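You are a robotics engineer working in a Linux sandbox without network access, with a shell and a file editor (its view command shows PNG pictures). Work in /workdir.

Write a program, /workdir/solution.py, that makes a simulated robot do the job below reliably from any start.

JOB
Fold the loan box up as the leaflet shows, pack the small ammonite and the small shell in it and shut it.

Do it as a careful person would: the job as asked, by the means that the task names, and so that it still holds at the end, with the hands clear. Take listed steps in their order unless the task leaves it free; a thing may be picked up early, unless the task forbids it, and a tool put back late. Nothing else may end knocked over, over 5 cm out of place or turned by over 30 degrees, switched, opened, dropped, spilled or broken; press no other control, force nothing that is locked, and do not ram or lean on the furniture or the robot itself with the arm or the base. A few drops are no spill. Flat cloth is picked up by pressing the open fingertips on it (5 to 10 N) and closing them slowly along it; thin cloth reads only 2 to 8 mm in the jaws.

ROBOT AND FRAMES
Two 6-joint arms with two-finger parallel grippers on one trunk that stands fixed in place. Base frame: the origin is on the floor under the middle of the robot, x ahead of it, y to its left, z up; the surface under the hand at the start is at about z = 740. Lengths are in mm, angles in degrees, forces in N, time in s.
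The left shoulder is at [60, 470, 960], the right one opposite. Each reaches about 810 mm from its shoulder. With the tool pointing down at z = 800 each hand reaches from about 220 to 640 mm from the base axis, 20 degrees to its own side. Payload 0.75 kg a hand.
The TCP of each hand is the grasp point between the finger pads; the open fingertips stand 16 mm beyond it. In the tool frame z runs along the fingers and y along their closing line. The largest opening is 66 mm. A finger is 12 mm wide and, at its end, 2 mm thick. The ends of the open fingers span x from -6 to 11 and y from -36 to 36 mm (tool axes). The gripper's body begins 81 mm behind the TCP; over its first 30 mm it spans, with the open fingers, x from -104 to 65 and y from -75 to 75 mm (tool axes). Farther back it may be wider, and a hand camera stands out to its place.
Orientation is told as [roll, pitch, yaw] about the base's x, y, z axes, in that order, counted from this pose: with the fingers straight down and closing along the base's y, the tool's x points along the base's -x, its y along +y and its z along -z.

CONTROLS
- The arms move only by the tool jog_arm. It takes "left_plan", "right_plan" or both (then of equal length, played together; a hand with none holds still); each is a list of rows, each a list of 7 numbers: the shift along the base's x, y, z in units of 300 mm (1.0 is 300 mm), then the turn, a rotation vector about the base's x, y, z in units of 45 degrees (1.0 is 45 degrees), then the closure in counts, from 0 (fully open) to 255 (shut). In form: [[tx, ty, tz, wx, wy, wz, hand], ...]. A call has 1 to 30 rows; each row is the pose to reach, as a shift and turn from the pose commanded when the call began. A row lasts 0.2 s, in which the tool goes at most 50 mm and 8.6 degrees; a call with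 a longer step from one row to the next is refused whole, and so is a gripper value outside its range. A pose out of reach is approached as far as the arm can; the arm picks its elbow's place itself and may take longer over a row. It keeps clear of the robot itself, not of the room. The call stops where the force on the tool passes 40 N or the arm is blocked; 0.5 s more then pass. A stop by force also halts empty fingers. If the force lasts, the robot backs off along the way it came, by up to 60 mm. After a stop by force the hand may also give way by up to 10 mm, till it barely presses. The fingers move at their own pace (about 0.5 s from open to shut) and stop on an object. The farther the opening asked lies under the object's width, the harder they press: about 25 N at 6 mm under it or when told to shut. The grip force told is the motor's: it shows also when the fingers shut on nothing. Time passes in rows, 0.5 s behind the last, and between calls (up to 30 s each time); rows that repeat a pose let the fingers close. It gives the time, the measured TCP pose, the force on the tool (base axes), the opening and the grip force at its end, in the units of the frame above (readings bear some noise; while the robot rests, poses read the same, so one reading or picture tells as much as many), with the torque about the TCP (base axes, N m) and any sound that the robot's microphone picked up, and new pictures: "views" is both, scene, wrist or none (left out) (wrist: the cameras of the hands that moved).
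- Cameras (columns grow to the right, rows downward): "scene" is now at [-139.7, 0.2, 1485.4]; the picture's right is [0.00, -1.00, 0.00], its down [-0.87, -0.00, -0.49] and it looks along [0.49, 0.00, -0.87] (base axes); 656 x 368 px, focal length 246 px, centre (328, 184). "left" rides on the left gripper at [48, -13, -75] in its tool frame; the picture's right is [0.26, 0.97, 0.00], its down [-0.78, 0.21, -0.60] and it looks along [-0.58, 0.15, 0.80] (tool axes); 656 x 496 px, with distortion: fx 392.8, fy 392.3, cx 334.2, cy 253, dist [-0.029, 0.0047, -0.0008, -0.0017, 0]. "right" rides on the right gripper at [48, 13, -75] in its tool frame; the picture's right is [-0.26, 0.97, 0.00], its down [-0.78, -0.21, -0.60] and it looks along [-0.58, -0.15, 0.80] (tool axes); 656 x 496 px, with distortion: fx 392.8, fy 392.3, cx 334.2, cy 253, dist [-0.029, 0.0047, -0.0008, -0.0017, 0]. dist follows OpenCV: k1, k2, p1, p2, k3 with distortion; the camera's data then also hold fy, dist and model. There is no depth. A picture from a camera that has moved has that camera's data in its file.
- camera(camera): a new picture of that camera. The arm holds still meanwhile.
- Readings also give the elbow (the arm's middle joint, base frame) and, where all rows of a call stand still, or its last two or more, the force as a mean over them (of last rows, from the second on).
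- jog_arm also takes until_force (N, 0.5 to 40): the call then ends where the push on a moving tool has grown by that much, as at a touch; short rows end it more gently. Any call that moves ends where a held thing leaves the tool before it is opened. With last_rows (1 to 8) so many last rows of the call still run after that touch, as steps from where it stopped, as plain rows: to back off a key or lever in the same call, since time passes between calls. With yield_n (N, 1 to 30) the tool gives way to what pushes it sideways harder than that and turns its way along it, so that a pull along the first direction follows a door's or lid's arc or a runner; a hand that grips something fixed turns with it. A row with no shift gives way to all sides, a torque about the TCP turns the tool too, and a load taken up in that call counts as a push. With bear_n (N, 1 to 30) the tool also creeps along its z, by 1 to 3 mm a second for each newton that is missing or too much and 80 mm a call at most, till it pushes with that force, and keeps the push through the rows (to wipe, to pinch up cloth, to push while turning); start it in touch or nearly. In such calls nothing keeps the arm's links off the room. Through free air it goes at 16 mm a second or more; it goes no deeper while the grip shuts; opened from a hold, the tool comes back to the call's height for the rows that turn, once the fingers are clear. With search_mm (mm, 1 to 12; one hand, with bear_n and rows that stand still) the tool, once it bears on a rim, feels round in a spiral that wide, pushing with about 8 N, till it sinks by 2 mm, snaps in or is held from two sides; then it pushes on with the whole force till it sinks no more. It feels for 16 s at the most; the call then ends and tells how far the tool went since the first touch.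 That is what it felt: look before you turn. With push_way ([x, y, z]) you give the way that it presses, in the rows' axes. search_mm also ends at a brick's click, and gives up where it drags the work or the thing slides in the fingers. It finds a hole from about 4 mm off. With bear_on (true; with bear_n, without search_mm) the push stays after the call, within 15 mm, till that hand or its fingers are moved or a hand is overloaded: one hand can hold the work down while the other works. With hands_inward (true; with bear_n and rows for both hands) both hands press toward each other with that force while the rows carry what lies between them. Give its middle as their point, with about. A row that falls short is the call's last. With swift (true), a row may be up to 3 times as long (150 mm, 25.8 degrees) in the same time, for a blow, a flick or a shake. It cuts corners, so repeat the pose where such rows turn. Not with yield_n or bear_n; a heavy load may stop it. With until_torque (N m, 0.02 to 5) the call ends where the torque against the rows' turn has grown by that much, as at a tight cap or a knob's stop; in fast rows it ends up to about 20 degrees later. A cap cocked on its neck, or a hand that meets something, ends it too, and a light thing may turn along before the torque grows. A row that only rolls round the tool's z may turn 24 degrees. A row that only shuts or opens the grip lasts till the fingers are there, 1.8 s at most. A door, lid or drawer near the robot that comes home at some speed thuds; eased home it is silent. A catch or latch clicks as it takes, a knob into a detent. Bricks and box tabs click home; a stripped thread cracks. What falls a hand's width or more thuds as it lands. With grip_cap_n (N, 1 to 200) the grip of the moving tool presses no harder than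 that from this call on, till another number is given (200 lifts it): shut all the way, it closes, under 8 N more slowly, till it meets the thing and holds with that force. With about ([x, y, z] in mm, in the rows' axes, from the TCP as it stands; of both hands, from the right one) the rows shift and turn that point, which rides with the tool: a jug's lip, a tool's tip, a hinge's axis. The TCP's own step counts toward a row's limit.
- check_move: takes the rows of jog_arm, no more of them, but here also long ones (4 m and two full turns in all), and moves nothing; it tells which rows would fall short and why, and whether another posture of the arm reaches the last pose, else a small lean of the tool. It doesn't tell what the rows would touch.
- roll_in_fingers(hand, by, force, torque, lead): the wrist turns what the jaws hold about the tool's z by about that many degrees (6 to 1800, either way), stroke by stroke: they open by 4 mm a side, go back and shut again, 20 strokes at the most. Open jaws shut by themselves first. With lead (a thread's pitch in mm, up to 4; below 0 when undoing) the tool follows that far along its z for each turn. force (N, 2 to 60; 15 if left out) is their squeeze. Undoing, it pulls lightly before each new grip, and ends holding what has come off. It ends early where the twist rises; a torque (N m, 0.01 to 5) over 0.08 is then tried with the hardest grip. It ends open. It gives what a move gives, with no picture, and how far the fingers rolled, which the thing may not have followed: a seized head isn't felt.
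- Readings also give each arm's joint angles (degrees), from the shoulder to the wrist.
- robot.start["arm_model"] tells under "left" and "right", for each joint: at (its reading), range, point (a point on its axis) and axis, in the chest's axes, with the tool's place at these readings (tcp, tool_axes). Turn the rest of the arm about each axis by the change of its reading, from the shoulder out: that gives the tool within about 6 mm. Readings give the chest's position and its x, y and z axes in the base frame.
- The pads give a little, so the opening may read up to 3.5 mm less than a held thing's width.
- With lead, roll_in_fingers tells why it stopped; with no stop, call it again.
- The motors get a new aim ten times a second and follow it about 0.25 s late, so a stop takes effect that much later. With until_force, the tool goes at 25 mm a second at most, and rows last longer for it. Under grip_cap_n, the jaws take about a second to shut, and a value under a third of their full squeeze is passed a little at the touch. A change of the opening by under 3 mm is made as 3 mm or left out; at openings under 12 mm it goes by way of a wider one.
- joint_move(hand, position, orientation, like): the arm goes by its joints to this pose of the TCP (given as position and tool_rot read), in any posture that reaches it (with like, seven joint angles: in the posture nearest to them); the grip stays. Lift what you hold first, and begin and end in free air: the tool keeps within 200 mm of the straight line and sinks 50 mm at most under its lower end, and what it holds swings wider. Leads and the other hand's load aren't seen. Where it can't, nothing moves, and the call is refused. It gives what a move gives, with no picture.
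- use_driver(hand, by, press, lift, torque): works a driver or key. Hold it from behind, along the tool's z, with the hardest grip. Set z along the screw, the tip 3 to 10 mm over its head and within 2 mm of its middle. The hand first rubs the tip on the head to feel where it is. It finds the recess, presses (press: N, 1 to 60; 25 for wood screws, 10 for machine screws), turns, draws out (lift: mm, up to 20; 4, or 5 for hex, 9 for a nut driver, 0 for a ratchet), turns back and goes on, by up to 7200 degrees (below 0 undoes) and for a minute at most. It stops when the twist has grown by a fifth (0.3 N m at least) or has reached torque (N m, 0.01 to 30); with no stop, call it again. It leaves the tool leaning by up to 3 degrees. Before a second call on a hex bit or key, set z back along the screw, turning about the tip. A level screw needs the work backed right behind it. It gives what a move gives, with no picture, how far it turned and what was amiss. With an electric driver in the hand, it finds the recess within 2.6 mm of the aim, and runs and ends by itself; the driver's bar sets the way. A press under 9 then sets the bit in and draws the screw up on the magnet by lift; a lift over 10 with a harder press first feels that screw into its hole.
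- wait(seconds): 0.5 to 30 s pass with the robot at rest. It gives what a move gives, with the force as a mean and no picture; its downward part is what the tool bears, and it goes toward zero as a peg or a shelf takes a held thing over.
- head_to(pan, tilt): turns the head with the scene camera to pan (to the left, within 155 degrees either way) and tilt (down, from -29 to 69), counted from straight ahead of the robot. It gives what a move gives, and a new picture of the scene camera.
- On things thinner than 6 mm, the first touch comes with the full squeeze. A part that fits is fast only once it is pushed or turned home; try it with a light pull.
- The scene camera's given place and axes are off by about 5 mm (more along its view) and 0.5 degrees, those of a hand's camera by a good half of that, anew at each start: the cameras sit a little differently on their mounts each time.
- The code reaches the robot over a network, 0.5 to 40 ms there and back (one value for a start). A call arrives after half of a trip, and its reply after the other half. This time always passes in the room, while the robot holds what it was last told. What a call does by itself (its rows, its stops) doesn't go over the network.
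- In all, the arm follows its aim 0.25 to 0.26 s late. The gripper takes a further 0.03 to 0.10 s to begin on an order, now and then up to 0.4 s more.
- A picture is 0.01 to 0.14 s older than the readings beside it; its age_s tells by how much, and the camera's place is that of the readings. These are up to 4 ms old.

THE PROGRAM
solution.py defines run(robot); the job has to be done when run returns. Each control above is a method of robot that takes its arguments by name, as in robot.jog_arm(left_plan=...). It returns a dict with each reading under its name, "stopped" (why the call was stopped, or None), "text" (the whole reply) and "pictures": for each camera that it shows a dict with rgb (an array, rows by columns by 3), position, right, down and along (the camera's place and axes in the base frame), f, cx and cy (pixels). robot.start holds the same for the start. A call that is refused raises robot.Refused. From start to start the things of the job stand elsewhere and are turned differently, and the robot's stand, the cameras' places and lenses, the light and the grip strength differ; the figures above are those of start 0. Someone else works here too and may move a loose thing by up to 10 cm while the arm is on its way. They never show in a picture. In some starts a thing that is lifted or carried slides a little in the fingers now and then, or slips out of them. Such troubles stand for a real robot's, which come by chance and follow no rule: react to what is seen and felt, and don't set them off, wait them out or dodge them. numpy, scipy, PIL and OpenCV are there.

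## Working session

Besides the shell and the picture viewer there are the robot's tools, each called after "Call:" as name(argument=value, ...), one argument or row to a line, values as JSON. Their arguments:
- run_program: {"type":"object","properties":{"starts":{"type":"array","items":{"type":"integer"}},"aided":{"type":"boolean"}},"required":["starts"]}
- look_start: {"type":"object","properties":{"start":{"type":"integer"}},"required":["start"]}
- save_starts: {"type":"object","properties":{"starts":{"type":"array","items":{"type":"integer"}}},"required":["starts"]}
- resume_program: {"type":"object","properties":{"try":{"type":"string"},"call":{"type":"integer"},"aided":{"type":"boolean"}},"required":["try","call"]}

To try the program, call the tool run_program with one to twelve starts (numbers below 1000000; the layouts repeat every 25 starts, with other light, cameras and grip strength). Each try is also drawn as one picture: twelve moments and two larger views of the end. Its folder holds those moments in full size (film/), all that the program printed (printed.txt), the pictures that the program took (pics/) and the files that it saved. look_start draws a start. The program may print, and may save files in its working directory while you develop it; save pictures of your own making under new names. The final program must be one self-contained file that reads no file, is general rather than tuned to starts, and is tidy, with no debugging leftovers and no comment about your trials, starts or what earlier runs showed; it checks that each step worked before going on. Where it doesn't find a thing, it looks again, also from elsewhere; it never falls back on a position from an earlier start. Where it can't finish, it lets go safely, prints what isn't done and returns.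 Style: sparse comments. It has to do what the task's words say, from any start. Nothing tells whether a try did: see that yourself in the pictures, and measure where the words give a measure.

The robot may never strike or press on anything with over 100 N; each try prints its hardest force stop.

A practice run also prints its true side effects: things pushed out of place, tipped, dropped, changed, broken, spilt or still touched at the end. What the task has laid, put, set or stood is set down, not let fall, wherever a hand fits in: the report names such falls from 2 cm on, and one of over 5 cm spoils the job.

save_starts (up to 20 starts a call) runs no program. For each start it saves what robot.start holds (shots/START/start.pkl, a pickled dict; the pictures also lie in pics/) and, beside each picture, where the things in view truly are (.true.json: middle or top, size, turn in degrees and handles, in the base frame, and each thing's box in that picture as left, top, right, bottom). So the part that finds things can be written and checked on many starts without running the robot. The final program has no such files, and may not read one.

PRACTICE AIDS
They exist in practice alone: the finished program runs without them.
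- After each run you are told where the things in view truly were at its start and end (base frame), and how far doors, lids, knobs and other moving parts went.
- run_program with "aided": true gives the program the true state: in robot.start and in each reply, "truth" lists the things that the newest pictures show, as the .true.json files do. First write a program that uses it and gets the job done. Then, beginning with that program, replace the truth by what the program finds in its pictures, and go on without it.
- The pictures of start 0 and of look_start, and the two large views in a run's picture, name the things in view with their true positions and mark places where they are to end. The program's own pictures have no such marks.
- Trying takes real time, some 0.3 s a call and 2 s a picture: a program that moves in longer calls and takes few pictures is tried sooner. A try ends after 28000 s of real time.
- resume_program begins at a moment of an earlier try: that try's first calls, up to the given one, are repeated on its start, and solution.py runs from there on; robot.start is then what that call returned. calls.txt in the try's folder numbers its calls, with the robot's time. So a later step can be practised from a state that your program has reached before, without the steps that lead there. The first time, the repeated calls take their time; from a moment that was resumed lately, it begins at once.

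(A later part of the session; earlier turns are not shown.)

View /workdir/m1.png

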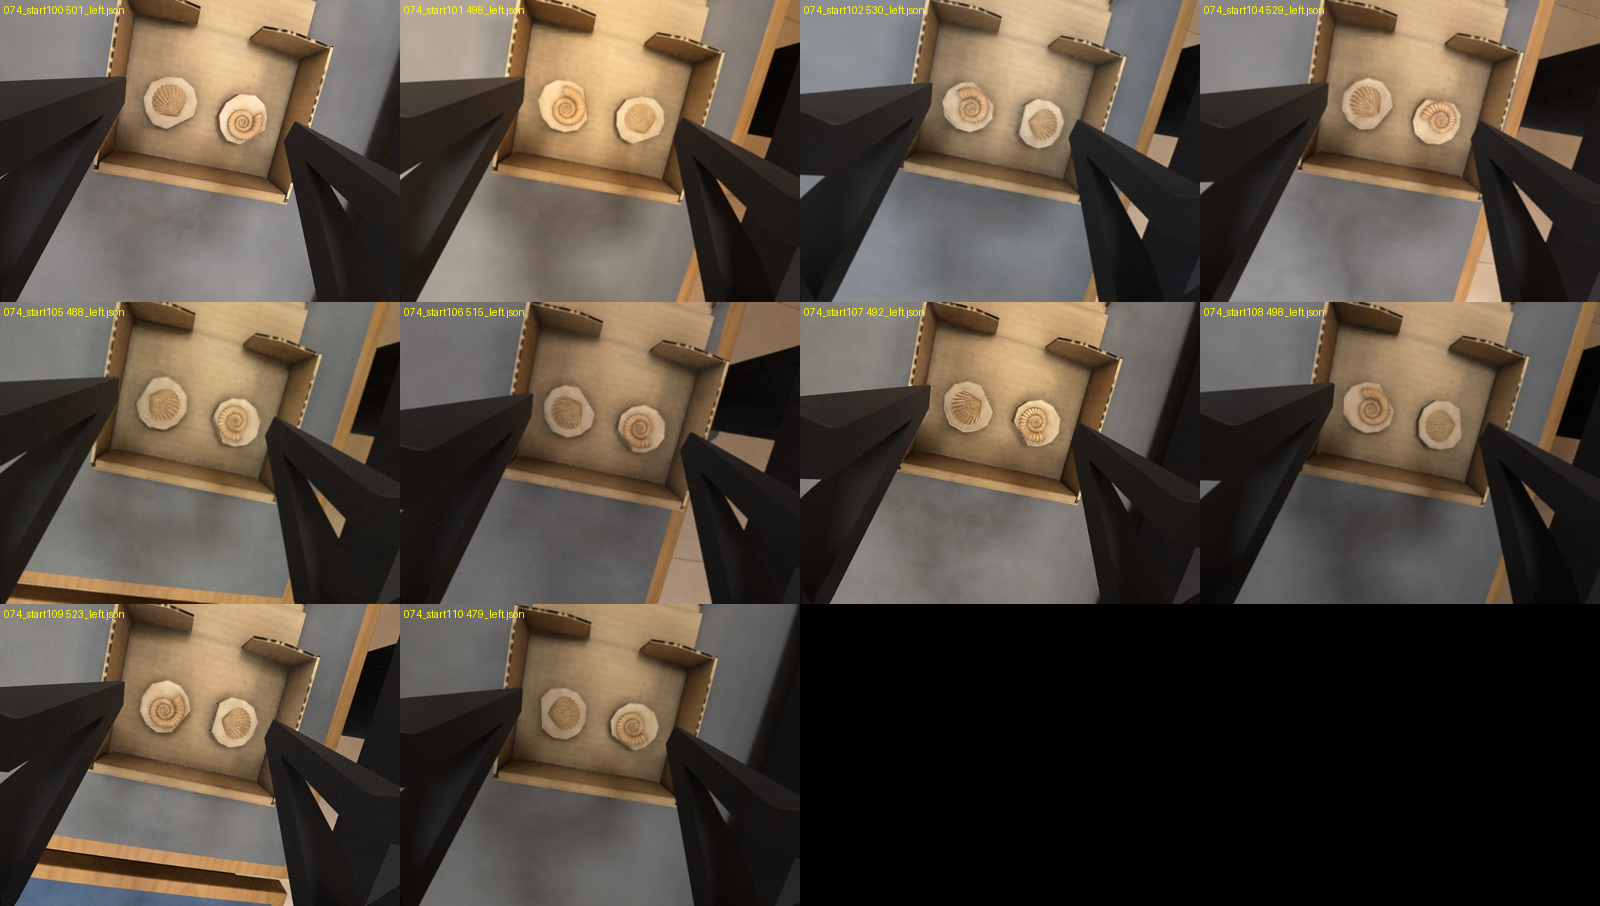

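View /workdir/m2.png

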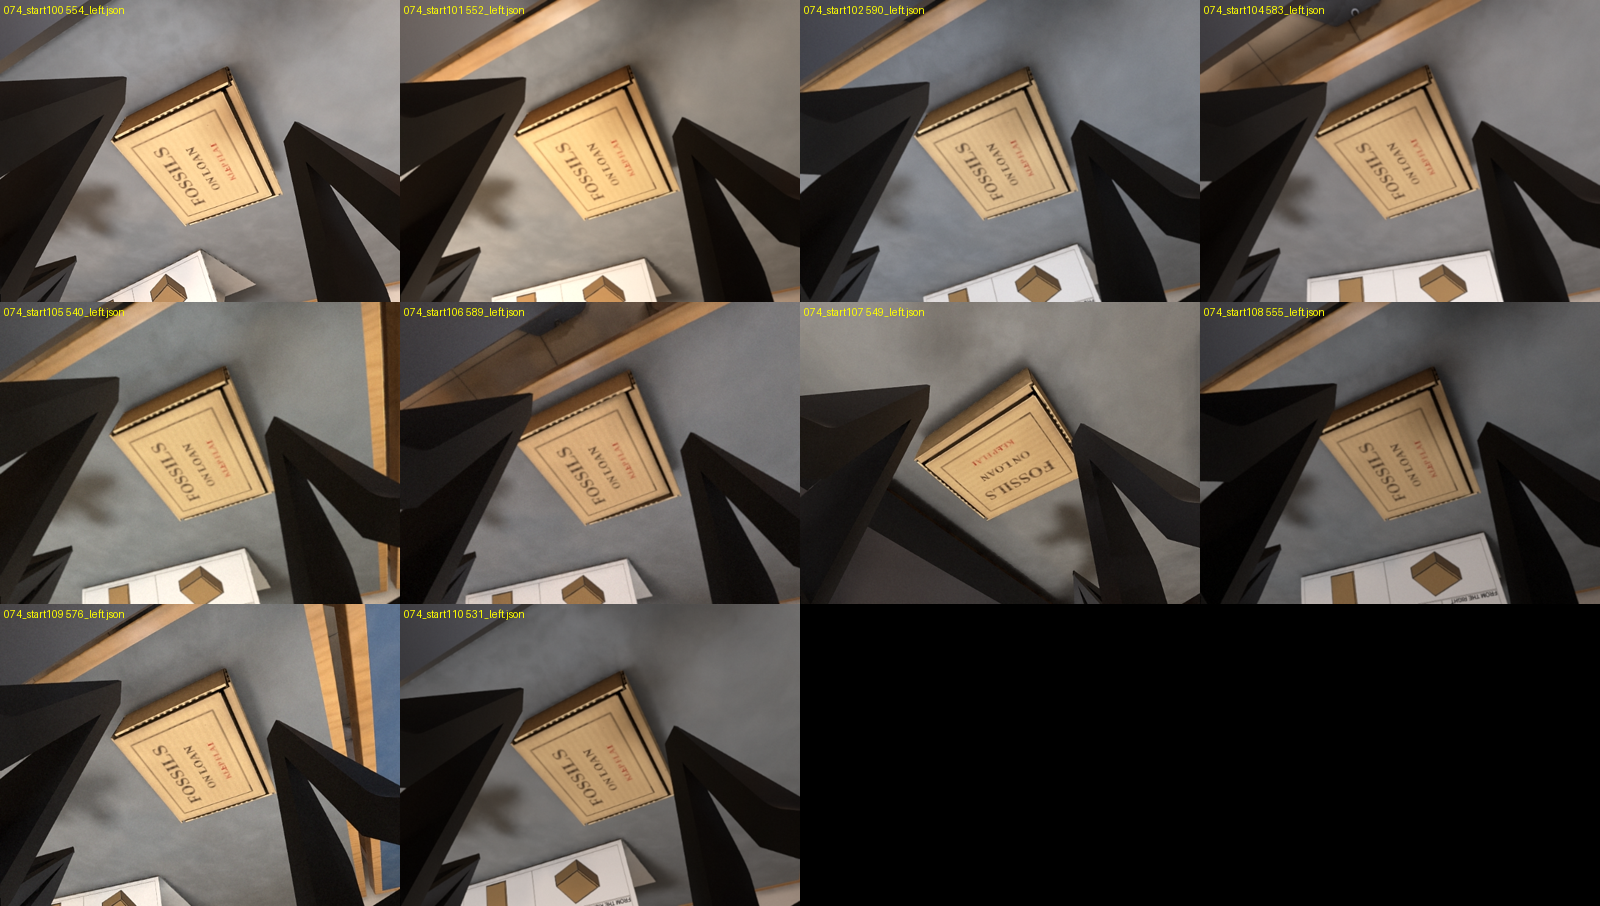

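```bash
cd /workdir; cat src/d_rig.py; cat dev/mk.sh dev/T dev/f2.sh; cat dev/e65.py; ls dev
```

```text
# ---------------------------------------------------------------- moving

OPEN = 66.0
TIP_Z, TIP_X = 16.2, (-1.5, 8.5)
STIFFNESS = vec(110, 240, 220, 30, 90, 20)  # N m per radian
JOINT_LOW, JOINT_HIGH = rad([-100, -60, 24, -150, 14, -168]), rad([100, 67, 165, 150, 118, 168])
JOINT_PLAY = rad([60, 2.7, 10, 20, 7, 6])


class Stopped(Trouble):
    """A move did not get to its end."""


class Pose:
    """Where a hand is truly to be, with its opening and the force it is to exert."""

    def __init__(self, p, R, gap=OPEN, push=(0, 0, 0)):
        self.p, self.R, self.gap, self.push = vec(*p), R, gap, vec(*push)

    def shifted(self, by=(0, 0, 0), gap=None, push=(0, 0, 0)):
        return Pose(self.p + by, self.R, self.gap if gap is None else gap, push)

    def toward(self, other, share):
        return Pose(self.p + (other.p - self.p) * share, rot(rotvec(other.R @ self.R.T) * share) @ self.R,
                    self.gap + (other.gap - self.gap) * share, self.push + (other.push - self.push) * share)


class Servo:
    """Learns how far each joint of an arm lags its command by friction and weight, and commands that much more."""

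    def __init__(self, hand, reply):
        self.hand = hand
        self.q = inverse(hand, *read_pose(reply, hand))
        self.friction = rad([0.2, 0.7, 0.48, 0.17, 0.15, 0.35])
        self.sag, self.trim = rad([0, 0.16, 0.14, 0.7, 0, 0.7]), np.zeros(6)
        # The covariance of aim, friction, sag and trim.
        self.P = np.diag(np.r_[3, 3, 4, rad([0.5, 0.5, 0.5]), rad([0.08, 0.2, 0.15, 0.08, 0.1, 0.12]),
                               rad([0, 0.04, 0.08, 0.4, 0.3, 0.5]), np.zeros(6)] ** 2)
        self.way, self.sliding, self.learnt_at = np.zeros(6), np.zeros(6), self.q
        self.aim = self.likely_aim(reply)

    def likely_aim(self, reply):
        """The command under which the arm stands where it does and bears the load that it reads."""
        J = jacobian(self.hand, self.q)
        load = J[:3].T @ reply[self.hand + "_contact_force"] / 1000 + J[3:].T @ reply[self.hand + "_ft_torque"]
        return forward(self.hand, self.q - load / STIFFNESS - self.sag * weight_torques(self.hand, self.q))

    def reset(self, aim):
        self.aim, self.way, self.sliding = aim, np.zeros(6), np.zeros(6)
        self.P[:6, :] = self.P[:, :6] = 0
        self.P[:6, :6] = np.diag(np.r_[3, 3, 6, rad([0.7, 0.7, 0.7])] ** 2)

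    def commands(self, joints, poses, at):
        """What to command, row by row, to pass through these joint angles."""
        aims = []
        self.sliding = np.zeros(6)
        for q, pose in zip(joints, poses):
            moves = np.abs(q - at) > rad(0.06)
            self.way = np.where(moves, np.sign(q - at), self.way)
            so_far = np.where(self.sliding * self.way < 0, 0, self.sliding)
            self.sliding = np.where(moves, so_far + q - at, self.sliding)
            at = np.where(moves, q, at)
            load = jacobian(self.hand, q)[:3].T @ pose.push / 1000 / STIFFNESS
            aim = q + self.way * self.friction - self.sag * weight_torques(self.hand, q) + self.trim + load
            aim = np.clip(aim, JOINT_LOW - JOINT_PLAY, JOINT_HIGH + JOINT_PLAY)
            aims.append(Pose(*forward(self.hand, aim), pose.gap))
        return aims

    def rows(self, aims):
        p, R = self.aim
        return [[*((a.p - p) / 300).tolist(), *(deg(rotvec(a.R @ R.T)) / 45).tolist(),
                 float(np.clip(255 * (1 - a.gap / OPEN), 0, 255))] for a in aims]

    def learn(self):
        """Takes in where a move through free air ended."""
        (p, R), q = self.aim, self.q
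        weight, moved = weight_torques(self.hand, q), min(1.0, np.linalg.norm(q - self.learnt_at))
        self.learnt_at = q
        self.trim *= 1 - moved
        fade = np.r_[np.ones(18), np.full(6, 1 - moved)]
        drift = np.r_[np.zeros(18), np.full(6, rad(0.1) ** 2 * (2 * moved + 0.05))]
        self.P = self.P * fade * fade[:, None] + np.diag(drift)
        commanded = inverse(self.hand, p, R)
        turn = np.eye(6)
        turn[3:, 3:] = R
        use = np.abs(self.sliding) > rad(0.1)
        by_aim = -np.linalg.pinv(jacobian(self.hand, commanded)) @ turn
        H = np.hstack([by_aim, np.diag(self.way), -np.diag(weight), np.eye(6)])[use]
        miss = (commanded - q - self.way * self.friction + self.sag * weight - self.trim)[use]
        spread = H @ self.P @ H.T
        noise = rad(0.08) ** 2
        noise = noise + np.maximum(0, miss ** 2 / 4 - np.diag(spread) - noise)
        gain = self.P @ H.T @ np.linalg.inv(spread + np.diag(noise))
        change = gain @ miss
        self.P = self.P - gain @ H @ self.P
        self.aim = p + change[:3], R @ rot(change[3:6])
        self.friction = np.maximum(self.friction + change[6:12], rad(0.03))
        self.sag, self.trim = self.sag + change[12:18], self.trim + change[18:]


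class Rig:
    """The robot, moved in true coordinates."""

    def __init__(self, robot):
        self.robot, self.reply, self.clicks = robot, robot.start, 0
        self.world = World(robot.start)
        self.greys = {camera: [View(camera, robot.start, robot.start).grey] for camera in SLOT}
        self.servo = {hand: Servo(hand, robot.start) for hand in HANDS}
        self.goal = {hand: self.pose(hand) for hand in HANDS}

    def pose(self, hand):
        return Pose(*self.world.tool(hand, self.servo[hand].q), self.reply[hand + "_finger_gap"])

    def play(self, paths, free=True, **options):
        """Plays one pose per row, for one hand or both; `free` tells that the last pose touches nothing."""
        count, aims = max(map(len, paths.values())), {}
        for hand, path in paths.items():
            servo, path = self.servo[hand], path + path[-1:] * (count - len(path))
            last, *joints = [self.world.joints(hand, s.p, s.R) for s in (self.goal[hand], *path)]
            aims[hand] = servo.commands(joints, path, servo.q if free else last)
            self.goal[hand] = path[-1]
        while any(aims.values()):
            aims = self.short_rows(aims)
            done = self.send({hand: some[:30] for hand, some in aims.items()}, options)
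            aims = {hand: some[done:] for hand, some in aims.items()}
        for hand in paths if free else ():
            self.servo[hand].learn()

    def short_rows(self, aims):
        """Divides the steps that are too long for one row."""
        rows, last = {hand: [] for hand in aims}, [Pose(*self.servo[hand].aim, aims[hand][0].gap) for hand in aims]
        for row in zip(*aims.values()):
            n = 1 + int(max(max(np.linalg.norm(b.p - a.p) / 49, deg(angle_between(a.R, b.R)) / 8.4)
                            for a, b in zip(last, row)))
            for hand, a, b in zip(aims, last, row):
                rows[hand] += [a.toward(b, (k + 1) / n) for k in range(n)]
            last = row
        return rows

    def send(self, aims, options):
        """One call of the robot; tells how many of its rows were run."""
        plans = {hand + "_plan": self.servo[hand].rows(aims[hand]) for hand in aims}
        self.reply = self.robot.jog_arm(**plans, **options)
        text, stopped = self.reply["text"], self.reply["stopped"]
        self.clicks += text.count("click")
        short = dict(re.findall(r"(left|right) hand out of reach.*?row (\d+)", text))
        done = min(*map(int, short.values()), *map(len, aims.values()), 30)
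        for hand, servo in self.servo.items():
            servo.q = inverse(hand, *read_pose(self.reply, hand))
            if stopped or hand in short:
                servo.reset(servo.likely_aim(self.reply))
            elif hand in aims:
                servo.aim = aims[hand][done - 1].p, aims[hand][done - 1].R
        if stopped:
            self.halt(stopped)
        return done

    def halt(self, reason):
        self.goal = {hand: self.pose(hand) for hand in HANDS}
        raise Stopped(reason)

    def between(self, hand, a, b, step):
        """Rows along a straight line, turning the tool the way the joints can."""
        qa, qb = self.world.joints(hand, a.p, a.R), self.world.joints(hand, b.p, b.R)
        turns = [forward(hand, qa + (qb - qa) * s)[1] for s in np.linspace(0, 1, 5)]
        turn = sum(np.linalg.norm(rotvec(A @ B.T)) for A, B in zip(turns, turns[1:]))
        needs = np.linalg.norm(b.p - a.p) / step, deg(turn) / min(5.5, step / 2), abs(b.gap - a.gap) / 22
        n = int(np.ceil(max(1, *needs)))
        poses = [a.toward(b, (i + 1) / n) for i in range(n)]
        if turn > rad(45):
            for i, pose in enumerate(poses):
                pose.R = self.world.tool(hand, qa + (qb - qa) * (i + 1) / n)[1]
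        return poses

    def path(self, hand, poses, step):
        return [s for a, b in zip([self.goal[hand], *poses], poses) for s in self.between(hand, a, b, step)]

    def move(self, hand, *poses, step=30.0, **options):
        self.play({hand: self.path(hand, poses, step)}, **options)

    def push(self, hand, *poses, step=8.0, **options):
        self.move(hand, *poses, step=step, free=False, **options)

    def grip(self, hand, gap, rows=5, **options):
        """Opens or shuts the fingers on the spot, and tells their opening."""
        goal = self.goal[hand]
        self.play({hand: [goal.shifted(gap=gap, push=goal.push)] * rows}, free=False, **options)
        return self.pose(hand).gap

    def rest(self, hand):
        """Stops pushing against the joints' friction, which would add to the force read."""
        self.servo[hand].way[:] = 0
        self.push(hand, self.goal[hand])

    def settle(self, hand, within=0.8):
        for _ in range(4):
            if np.linalg.norm(self.pose(hand).p - self.goal[hand].p) < within:
                break
            self.play({hand: [self.goal[hand]]})

    def view(self, name, reply=None):
        view = View(name, reply or self.robot.camera(camera=name), self.reply, np.median(self.greys[name]))
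        self.greys[name].append(view.grey)
        return view


def tip(R, gap=0.0, finger=0):
    """From the TCP to the lowest corner of a fingertip (finger: its sign along the tool's y)."""
    share = np.clip(0.5 - 3 * R[2, 0], 0, 1)
    return R @ vec(TIP_X[0] + (TIP_X[1] - TIP_X[0]) * share, finger * gap / 2, TIP_Z)


def touching(R, point, push=(0, 0, 0), gap=0.0, outward=None):
    """The pose with the fingertips at a point; with `outward`, only the finger that lies that way."""
    finger = 0 if outward is None else np.sign(R[:, 1] @ outward)
    return Pose(point - tip(R, gap, finger), R, gap, push)


def pinching(R, point, push=(0, 0, 0), gap=0.0):
    """The pose with a point midway between the ends of the fingers."""
    return Pose(point - R @ vec(np.mean(TIP_X), 0, TIP_Z), R, gap, push)


def spanning(a, b, across, push):
    """The pose, square to a line across, with one fingertip at each of two points."""
    pointing = np.cross(a - b, across)
    R = tool_axes(-pointing * np.sign(pointing[2]), a - b)
    return pinching(R if R[0, 0] < 0 else R * (-1, -1, 1), (a + b) / 2, push, np.linalg.norm(a - b))


def posture(toward, lean, closing, camera=-1):
    """Tool axes for fingers that point down and lean toward a direction; the camera is behind (-1) or ahead (1)."""
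    R = tool_axes(toward * np.sin(rad(lean)) - Z * np.cos(rad(lean)), closing)
    return R if R[:, 0] @ toward * camera > 0 else R * (-1, -1, 1)


#!/bin/bash
# usage: mk.sh 'settings' [experiment file]
cd /workdir; cat src/*.py dev/harness.py | sed 's/^        surprise = .*/&; self.quality = (np.abs(r) < 1.2).sum(), expected, surprise/' > solution.py; echo "$1" >> solution.py; [ -n "$2" ] && cat dev/$2.py >> solution.py; python3 -m py_compile solution.py
TRACE={"pry","sweep","insist","pick","set_down","stow","tuck_flap","swing_lid","seat_tabs","turn_ear","bend_rim","nudge"}; KEEP=False; TAIL=1; FINE=True
sed 's/ r tip\[ *-\?[0-9]\.[0-9 ] \+[345][0-9].*//; s/  */ /g' /workdir/runs/$1/log.txt | grep -v "bend_rim l\|travel\|seat_tabs [r<]" | cut -c1-190
def retries(count, failure):
    yield from range(count)
    raise Trouble(failure)
def experiment(J):
    J.let_go(); J.lock_front(); save('s7',7)
T
ba.py
bacams.pkl
base.py
cal1.pkl
cal8.pkl
calib.py
cat.py
collect.py
dbg.py
e60.py
e61.py
e62.py
e63.py
e64.py
e65.py
e72.py
exp.py
exp_click.py
exp_lid0.py
exp_lid1.py
exp_lid2.py
exp_lid3.py
exp_roll.py
exp_tuck.py
exp_wings.py
f2.sh
fake.py
fake2.py
fr.sh
geo.py
harness.py
hull.py
inside.py
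kin.py
lib.py
mk.sh
mosaic.py
moved.py
ops.py
sm.py
st.py
stiff.py
sub.py
t.py
top.py
truepose.npy
vw.py
```

```bash
cd /workdir; cat src/f_hands.py; sed -n 1,110p src/b_box.py
```

```text
# ---------------------------------------------------------------- getting about

OTHER = {"left": "right", "right": "left"}
INWARD = {"left": -Y, "right": Y}
PARKED = {"left": Pose((300, 430, 960), DOWN), "right": Pose((300, -430, 960), DOWN)}
BLANK_MIDDLE = vec(0, 56, 0)
BLANK_SPOTS = [*((0, y) for y in (-150, -95, -30, 30, 95, 150, 210, 265)),
               *((x, y) for x in (-105, 105) for y in (-95, 0, 95)),
               *((x, y) for x in (-55, 55) for y in (-145, 150, 220))]
TRAY_SPOTS = [(0, 30), (0, 200)]


def level(direction):
    return unit(direction * (1, 1, 0))


def retries(count, failure):
    """Numbers the attempts at something, and gives up after the last."""
    yield from range(count)
    raise Trouble(failure)


class Hands:
    """What the two hands do at every step: travel, look, hold the box down and shift it."""

    def __init__(self, robot):
        self.rig = Rig(robot)
        self.world = self.rig.world
        self.random = np.random.default_rng(0)
        self.holder = None

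    def on_box(self, x, y, z=CARD / 2):
        origin, axes = self.world.box()
        return origin + axes @ vec(x, y, z)

    def reaches(self, hand, pose):
        q = self.world.joints(hand, pose.p, pose.R)
        return (JOINT_LOW < q).all() and (q < JOINT_HIGH).all()

    def fits(self, hand, pose):
        return self.reaches(hand, pose) and room_for(pose) > 20 and hands_apart(pose, self.rig.goal[OTHER[hand]]) > 20

    def travel(self, hand, pose):
        """Goes up, across and down to a pose; by way of the arm's own side if the other hand is near."""
        frames = list(self.world.frames().values())
        top = max(TABLE + 55, *((solid @ frames[i][0][2]).max() + frames[i][1][2] for i, solid in SOLIDS))
        a, b = (s.shifted(Z * max(0, top + 45 - s.p[2])) for s in (self.rig.goal[hand], pose))
        other = self.rig.goal[OTHER[hand]]
        for aside in (0, 80, 160):
            c, d = (s.shifted(-INWARD[hand] * aside) for s in (a, b))
            if all(hands_apart(s, other) > 15 for s in self.rig.between(hand, c, d, 40)[:-1]):
                break
        self.rig.move(hand, *((a, c, d, b, pose) if aside else (a, b, pose)), step=40)

    def park(self, *hands):
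        for hand in hands:
            if np.linalg.norm(self.rig.goal[hand].p - PARKED[hand].p) > 20:
                self.travel(hand, PARKED[hand])

    def withdraw(self, hand):
        """Opens the fingers a little and draws them back along their length."""
        goal = self.rig.goal[hand]
        gap = min(OPEN, self.rig.pose(hand).gap + 14)
        self.rig.push(hand, goal.shifted(gap=gap), goal.shifted(gap=gap), goal.shifted(gap=gap),
                      goal.shifted(Z * 15 - goal.R[:, 2] * 35, gap), step=12, grip_cap_n=200)

    def release(self):
        for hand in HANDS:
            if not self.holder or hand != self.holder[0]:
                with suppress(Stopped):
                    self.withdraw(hand)
        with suppress(Stopped):
            self.let_go()

    @contextmanager
    def attempt(self):
        """After a move that did not get to its end, both hands let go."""
        try:
            yield
        except Stopped:
            self.release()

    def take_in(self, view, hinges=()):
        """Fits the box to a view: near where it should be, else farther off, else with other angles."""
        world = self.world
        known = world.x.copy(), world.P.copy()
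        for spread, reach, give in ((5, 30, 2.9), (50, 130, 2.9), (10, 50, 12)):
            world.assume_box(spread)
            for name in HINGES:
                if name not in hinges:
                    world.assume_fold(name, world.angle(name), give if world.angle(name) > 3 else give / 10)
            if world.update(view, reach):
                return True
            world.x, world.P = known[0].copy(), known[1].copy()
        return False

    def facing(self, hand, R, point, distance, raised=0.05):
        """The pose in which the hand's camera sees a point a little above the gap between the fingers."""
        eye, axes = self.world.mount[hand]
        return Pose(point - R @ (eye + distance * unit(axes[:, 2] - raised * axes[:, 1])), R)

    def see(self, hand, spot=(0, 0), measure=(), check=(), enough=180):
        """Looks at a spot of the box, from other sides if need be, till the box and the hinges to measure are found."""
        world, found = self.world, False
        for turn, distance in ((0, 330), (50, 330), (-50, 330), (0, 430), (90, 380), (-90, 380)):
            heading = rot(Z * rad(turn)) @ INWARD[hand]
            pose = self.facing(hand, posture(heading, 0, np.cross(Z, heading)), self.on_box(*spot), distance)
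            if not self.fits(hand, pose):
                continue
            self.travel(hand, pose)
            found |= self.take_in(self.rig.view(hand), (*measure, *check))
            if found and all(world.doubt(name) < max(3, (world.angle(name) - enough) / 2) for name in measure):
                return
        if not found and not self.take_in(self.rig.view("scene"), (*measure, *check)):
            raise Trouble("the box is not to be seen")

    def calibrate(self, hand, count):
        """Looks at the flat blank in many postures, from which the arm's and the camera's errors follow."""
        poses, joints = [], []
        for _ in range(4000):
            spot = self.on_box(*self.random.uniform((-40, -100), (40, 200)))
            toward = rot(Z * self.random.uniform(-1.2, 1.2)) @ level(spot - shoulder(hand))
            R = posture(toward, self.random.uniform(0, 42), np.cross(Z, toward)) @ rot(Z * self.random.uniform(-3, 3))
            pose = self.facing(hand, R, spot, self.random.uniform(190, 330), 0.15)
            steep = unit(pose.p + R @ self.world.mount[hand][0] - spot)[2] > 0.65
            if steep and 840 < pose.p[2] < 1000 and pose.p[0] > 280 and self.fits(hand, pose):
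                poses.append(pose)
                joints.append(self.world.joints(hand, pose.p, pose.R))
            if len(poses) == 80:
                break
        joints, chosen = np.array(joints) * (2, 2, 1, 1, 2, 1), [0]
        while len(chosen) < min(count, len(poses)):
            chosen.append(np.linalg.norm(joints[:, None] - joints[chosen], axis=2).min(1).argmax())
        seen = 0
        for i in sorted(chosen, key=lambda i: joints[i, 5]):
            self.travel(hand, poses[i])
            view = self.rig.view(hand)
            seen += self.world.update(view, 60) or self.take_in(view)
        self.park(hand)
        return seen

    def hold(self, hand, x, y, force, lean=40, camera=-1, z=CARD / 2, gap=20):
        """Presses a spot of the box onto the table; tells whether the hand had to move for that."""
        pose = touching(posture(INWARD[hand], lean, X, camera), self.on_box(x, y, z), gap=gap)
        if self.holder and np.linalg.norm(self.rig.pose(hand).p - pose.p) < 15:
            return False
        self.let_go()
        self.make_way(hand, pose)
        self.travel(hand, pose.shifted(Z * 6))
        self.rig.settle(hand, 1.5)
        self.holder = hand, pose.shifted(push=-force * Z)
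        self.rig.push(*self.holder, step=3)
        self.rig.rest(hand)
        return True

    def secure(self, hand, holding, *looking):
        """Holds the box down, and sees with the other hand that it lies under the fingers as meant."""
        for _ in retries(4, "the box does not stay under the fingers"):
            if not self.hold(hand, *holding):
                return
            self.see(OTHER[hand], *looking)

    def brace(self, force):
        """The holding hand's row for taking up a push of the working hand."""
        hand, pose = self.holder
        return pose.shifted(push=pose.push + force)

    def let_go(self):
        if self.holder:
            hand, self.holder = self.holder[0], None
            pose = self.rig.goal[hand]
            self.rig.push(hand, pose.shifted(), *[pose.shifted(Z * 2, 12)] * 2, pose.shifted(Z * 30, 12))

    def make_way(self, hand, pose):
        """Sends the other hand to its own side if it is near where this one is to go."""
        other = self.rig.goal[OTHER[hand]]
        if min(hands_apart(other, pose.shifted(Z * up)) for up in (0, 80, 160)) < 50:
            self.travel(OTHER[hand], other.shifted(-INWARD[OTHER[hand]] * 150 + Z * 30))

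    def arrange(self, x, y, supported=(0, 0), spots=TRAY_SPOTS, lean=20):
        """Drags the box to (x, y), lid to the right; farther right if its `supported` point would be off the mat."""
        self.let_go()
        point = vec(x, y, TABLE) - (*supported, 0)
        if self.world.margin(point) < 5:
            y -= next((shift for shift in range(0, 150, 5) if self.world.margin(point - shift * Y) > 10), 0)
        for n in retries(9, "the box does not follow the fingers"):
            error = vec(x, y, np.pi) - self.world.x[PLANAR]
            error[2] = wrap(error[2])
            if (np.abs(error) < vec(7, 12, rad(4)) * max(1, n / 4)).all():
                return
            with self.attempt():
                self.drag(*self.plan_drag(error, spots, lean), 5.5 + 0.5 * n)
            self.see("right", (0, 40))

    def plan_drag(self, error, spots, lean):
        """Two fingertips' places on the box, for as much of the way as both hands reach."""
        start = self.world.x[PLANAR]
        middles = [vec(*pose[:2], TABLE + CARD) + rot(Z * pose[2]) @ BLANK_MIDDLE for pose in (start, start + error)]

        def carried(spot, share):
            middle = middles[0] + (middles[1] - middles[0]) * share
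            return middle + rot(Z * (start[2] + error[2] * share)) @ (vec(*spot, 0) - BLANK_MIDDLE)

        def tracks(hand, share):
            for spot in spots:
                points = np.array([carried(spot, share * s) for s in np.linspace(0, 1, 5)])
                if points[:, 0].min() <= 265 or self.world.margin(points).min() < 8:
                    continue
                toward = level(points[2] - shoulder(hand) + INWARD[hand] * 400)
                for less in (0, 10, 20):
                    R = posture(toward, lean - less, np.cross(Z, toward)) @ rot(Z * SIDE[hand] * np.pi / 2)
                    poses = [touching(R, point) for point in points]
                    if all(self.reaches(hand, s) and room_for(s) > 12 for s in poses):
                        yield points, poses
                        break

        def worth(pair):
            (a, _), (b, _) = pair
            stretch = max(np.linalg.norm(p - shoulder(hand), axis=1).max() for p, hand in zip((a, b), HANDS))
            return min(np.linalg.norm(a[0] - b[0]), 200) - 0.5 * stretch

        for share in (1, 0.6, 0.35, 0.2):
            rights = list(tracks("right", share))
            for (_, left), (_, right) in sorted(((a, b) for a in tracks("left", share) for b in rights),
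                                                key=worth, reverse=True):
                if min(map(hands_apart, left, right)) > 25 and (left[0].p - right[0].p)[1] > 0:
                    return {"left": left, "right": right}, (*carried((0, 0), share)[:2], start[2] + error[2] * share)
        raise Trouble("the box is out of reach")

    def drag(self, tracks, end, pull):
        rig = self.rig
        for hand, track in tracks.items():
            self.make_way(hand, track[0])
            self.travel(hand, track[0].shifted(Z * 6))
            rig.settle(hand, 2)
        count = 1 + int(max(np.linalg.norm(t[-1].p - t[0].p) for t in tracks.values()) / 28)
        rows = {}
        for hand, track in tracks.items():
            push = pull * level(track[-1].p - track[0].p) - 10 * Z
            rows[hand] = [track[0].shifted(Z * 3), track[0], *(track[0].shifted(push=-f * Z) for f in (5, 10, 10)),
                          *(a.toward(b, (k + 1) / count).shifted(push=push)
                            for a, b in zip(track, track[1:]) for k in range(count)),
                          *(track[-1].shifted(push=-f * Z) for f in (10, 5, 0)),
                          *(track[-1].shifted(Z * up) for up in (5, 15, 35))]
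        rig.play(rows, free=False)
        self.world.assume_box(8, end)


# ---------------------------------------------------------------- the box
# Box frame: origin in the middle of the floor panel, x to its near side, y to its lid.

CARD = 3.0
HALF_X, HALF_Y, WALL, RIM, LID = 81.5, 69.1, 49.1, 6.7, 128.0
FRONT_TOP, INNER_TOP, INNER_END = -118.2, -124.9, -172.3
LID_ROOT, LID_END, FLAP_END = 118.1, 246.1, 287.9
EAR_ROOT, WING_ROOT, WING_END = 65.7, 77.1, 118.4


class Panel:
    """A part of the flat blank, made of convex pieces and hinged to its parent at `pivot`."""

    def __init__(self, parent, pivot, outward, *pieces):
        self.parent = parent
        self.pivot = vec(*pivot, 0)
        self.outward = vec(*outward, 0)
        self.axis = np.cross(self.outward, Z)
        self.solids = [np.array([(*p, z) for z in (-CARD / 2, CARD / 2) for p in piece]) for piece in pieces]
        self.bounds = self.solids[0].min(0), self.solids[0].max(0)
        self.span = ((self.solids[0] - self.pivot) @ self.outward).max()


def box_panels():
    def both(*half):
        return [*half, *((-x, y) for x, y in reversed(half))]

    tabs = [[(s * x, y) for x in (29, 61) for y in (INNER_END + 1, INNER_END - 3)] for s in (1, -1)]
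    panels = {
        "floor": Panel(None, (0, 0), (0, 0), both((HALF_X, -HALF_Y), (HALF_X, HALF_Y))),
        "front": Panel("floor", (0, -HALF_Y), (0, -1), both((83.2, -HALF_Y), (83.2, FRONT_TOP))),
        "top": Panel("front", (0, FRONT_TOP), (0, -1), both((79.2, FRONT_TOP), (78.9, INNER_TOP))),
        "inner": Panel("top", (0, INNER_TOP), (0, -1), both((78.9, INNER_TOP), (76.1, INNER_END)), *tabs),
        "back": Panel("floor", (0, HALF_Y), (0, 1), both((81.7, HALF_Y), (81.7, LID_ROOT))),
        "lid": Panel("back", (0, LID_ROOT), (0, 1), both((77.9, LID_ROOT), (77.9, LID_END))),
        "flap": Panel("lid", (0, LID_END), (0, 1), both((72.8, LID_END), (60.8, FLAP_END))),
    }
    side = [(HALF_X, -66.3), (130.9, -66.3), (130.9, 66.3), (HALF_X, 66.3)]
    wing = [(WING_ROOT, 124.9), (85.4, 126.6), (93.7, 132.2), (102.2, 141.6), (110.6, 154.7),
            (WING_END, 170.3), (WING_END, 224.6), (WING_ROOT, 240.7)]
    for s, name in ((1, "near"), (-1, "far")):
        panels[name + " side"] = Panel("floor", (s * HALF_X, 0), (s, 0), np.multiply(side, (s, 1)))
        for t, end, reach in ((-1, "front", 125.9), (1, "back", 122.7)):
            ear = [(85, EAR_ROOT), (85, reach), (119, reach), (129, reach - 20.2), (129, EAR_ROOT)]
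            panels[f"{name} {end} ear"] = Panel(name + " side", (s * 106.7, t * EAR_ROOT), (0, t),
                                                np.multiply(ear, (s, t)))
        panels[name + " wing"] = Panel("lid", (s * WING_ROOT, 182.3), (s, 0), np.multiply(wing, (s, 1)))
    return panels


PANELS = box_panels()
HINGES = [name for name in PANELS if name != "floor"]
SOLIDS = [(i, solid) for i, panel in enumerate(PANELS.values()) for solid in panel.solids]


def panel_frames(angles, origin, axes):
    """For each panel, (R, t) that takes a point of the flat blank to where it is."""
    frames = {"floor": (axes, origin)}
    for name, angle in zip(HINGES, angles):
        panel = PANELS[name]
        R, t = frames[panel.parent]
        fold = rot(panel.axis * angle)
        frames[name] = (R @ fold, t + R @ (panel.pivot - fold @ panel.pivot))
    return frames


def cast(points, eye):
    """Where the eye's rays through the points meet the table."""
    return eye + (points - eye) * (eye[2] - TABLE) / np.maximum(eye[2] - points[..., 2:], 20)


def shadows(frames, eye):
    """For each convex piece: its panel's number, and its outline as the eye sees it, on the blank and on the table."""
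    frames, pieces = list(frames.values()), []
    for i, solid in SOLIDS:
        shadow = cast(solid @ frames[i][0].T + frames[i][1], eye)
        order = cv2.convexHull(shadow[:, :2].astype(np.float32), returnPoints=False)[:, 0]
        pieces.append((i, solid[order], shadow[order]))
    return pieces


def outline(frames, eye):
    """Points where the eye sees the box against the table: their panel, place on the blank, and outward direction."""
    owner, spots, normals, fences = [], [], [], []
    for i, corners, shadow in shadows(frames, eye):
        outward = unit(np.cross(np.roll(shadow, -1, 0) - shadow, Z) + 1e-9)
        fences.append((outward, (outward * shadow).sum(1)))
        for a, b, normal in zip(corners, np.roll(corners, -1, 0), outward):
            count = int((np.linalg.norm(b - a) - 2) / 3)
            spots += [a + (b - a) * (k + 1) / (count + 1) for k in range(count)]
            owner += [i] * count
            normals += [normal] * count
    owner, spots, normals = map(np.array, (owner, spots, normals))
    beside = cast(place(frames, owner, spots), eye) + normals * vec(0.1, 3, 6)[:, None, None]
    free = np.all([((beside @ outward.T - offsets).max(2) > 0).all(0) for outward, offsets in fences], 0)
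    return owner[free], spots[free], normals[free]


def place(frames, owner, spots):
    R, t = map(np.array, zip(*frames.values()))
    return np.einsum("nij,nj->ni", R[owner], spots) + t[owner]
```

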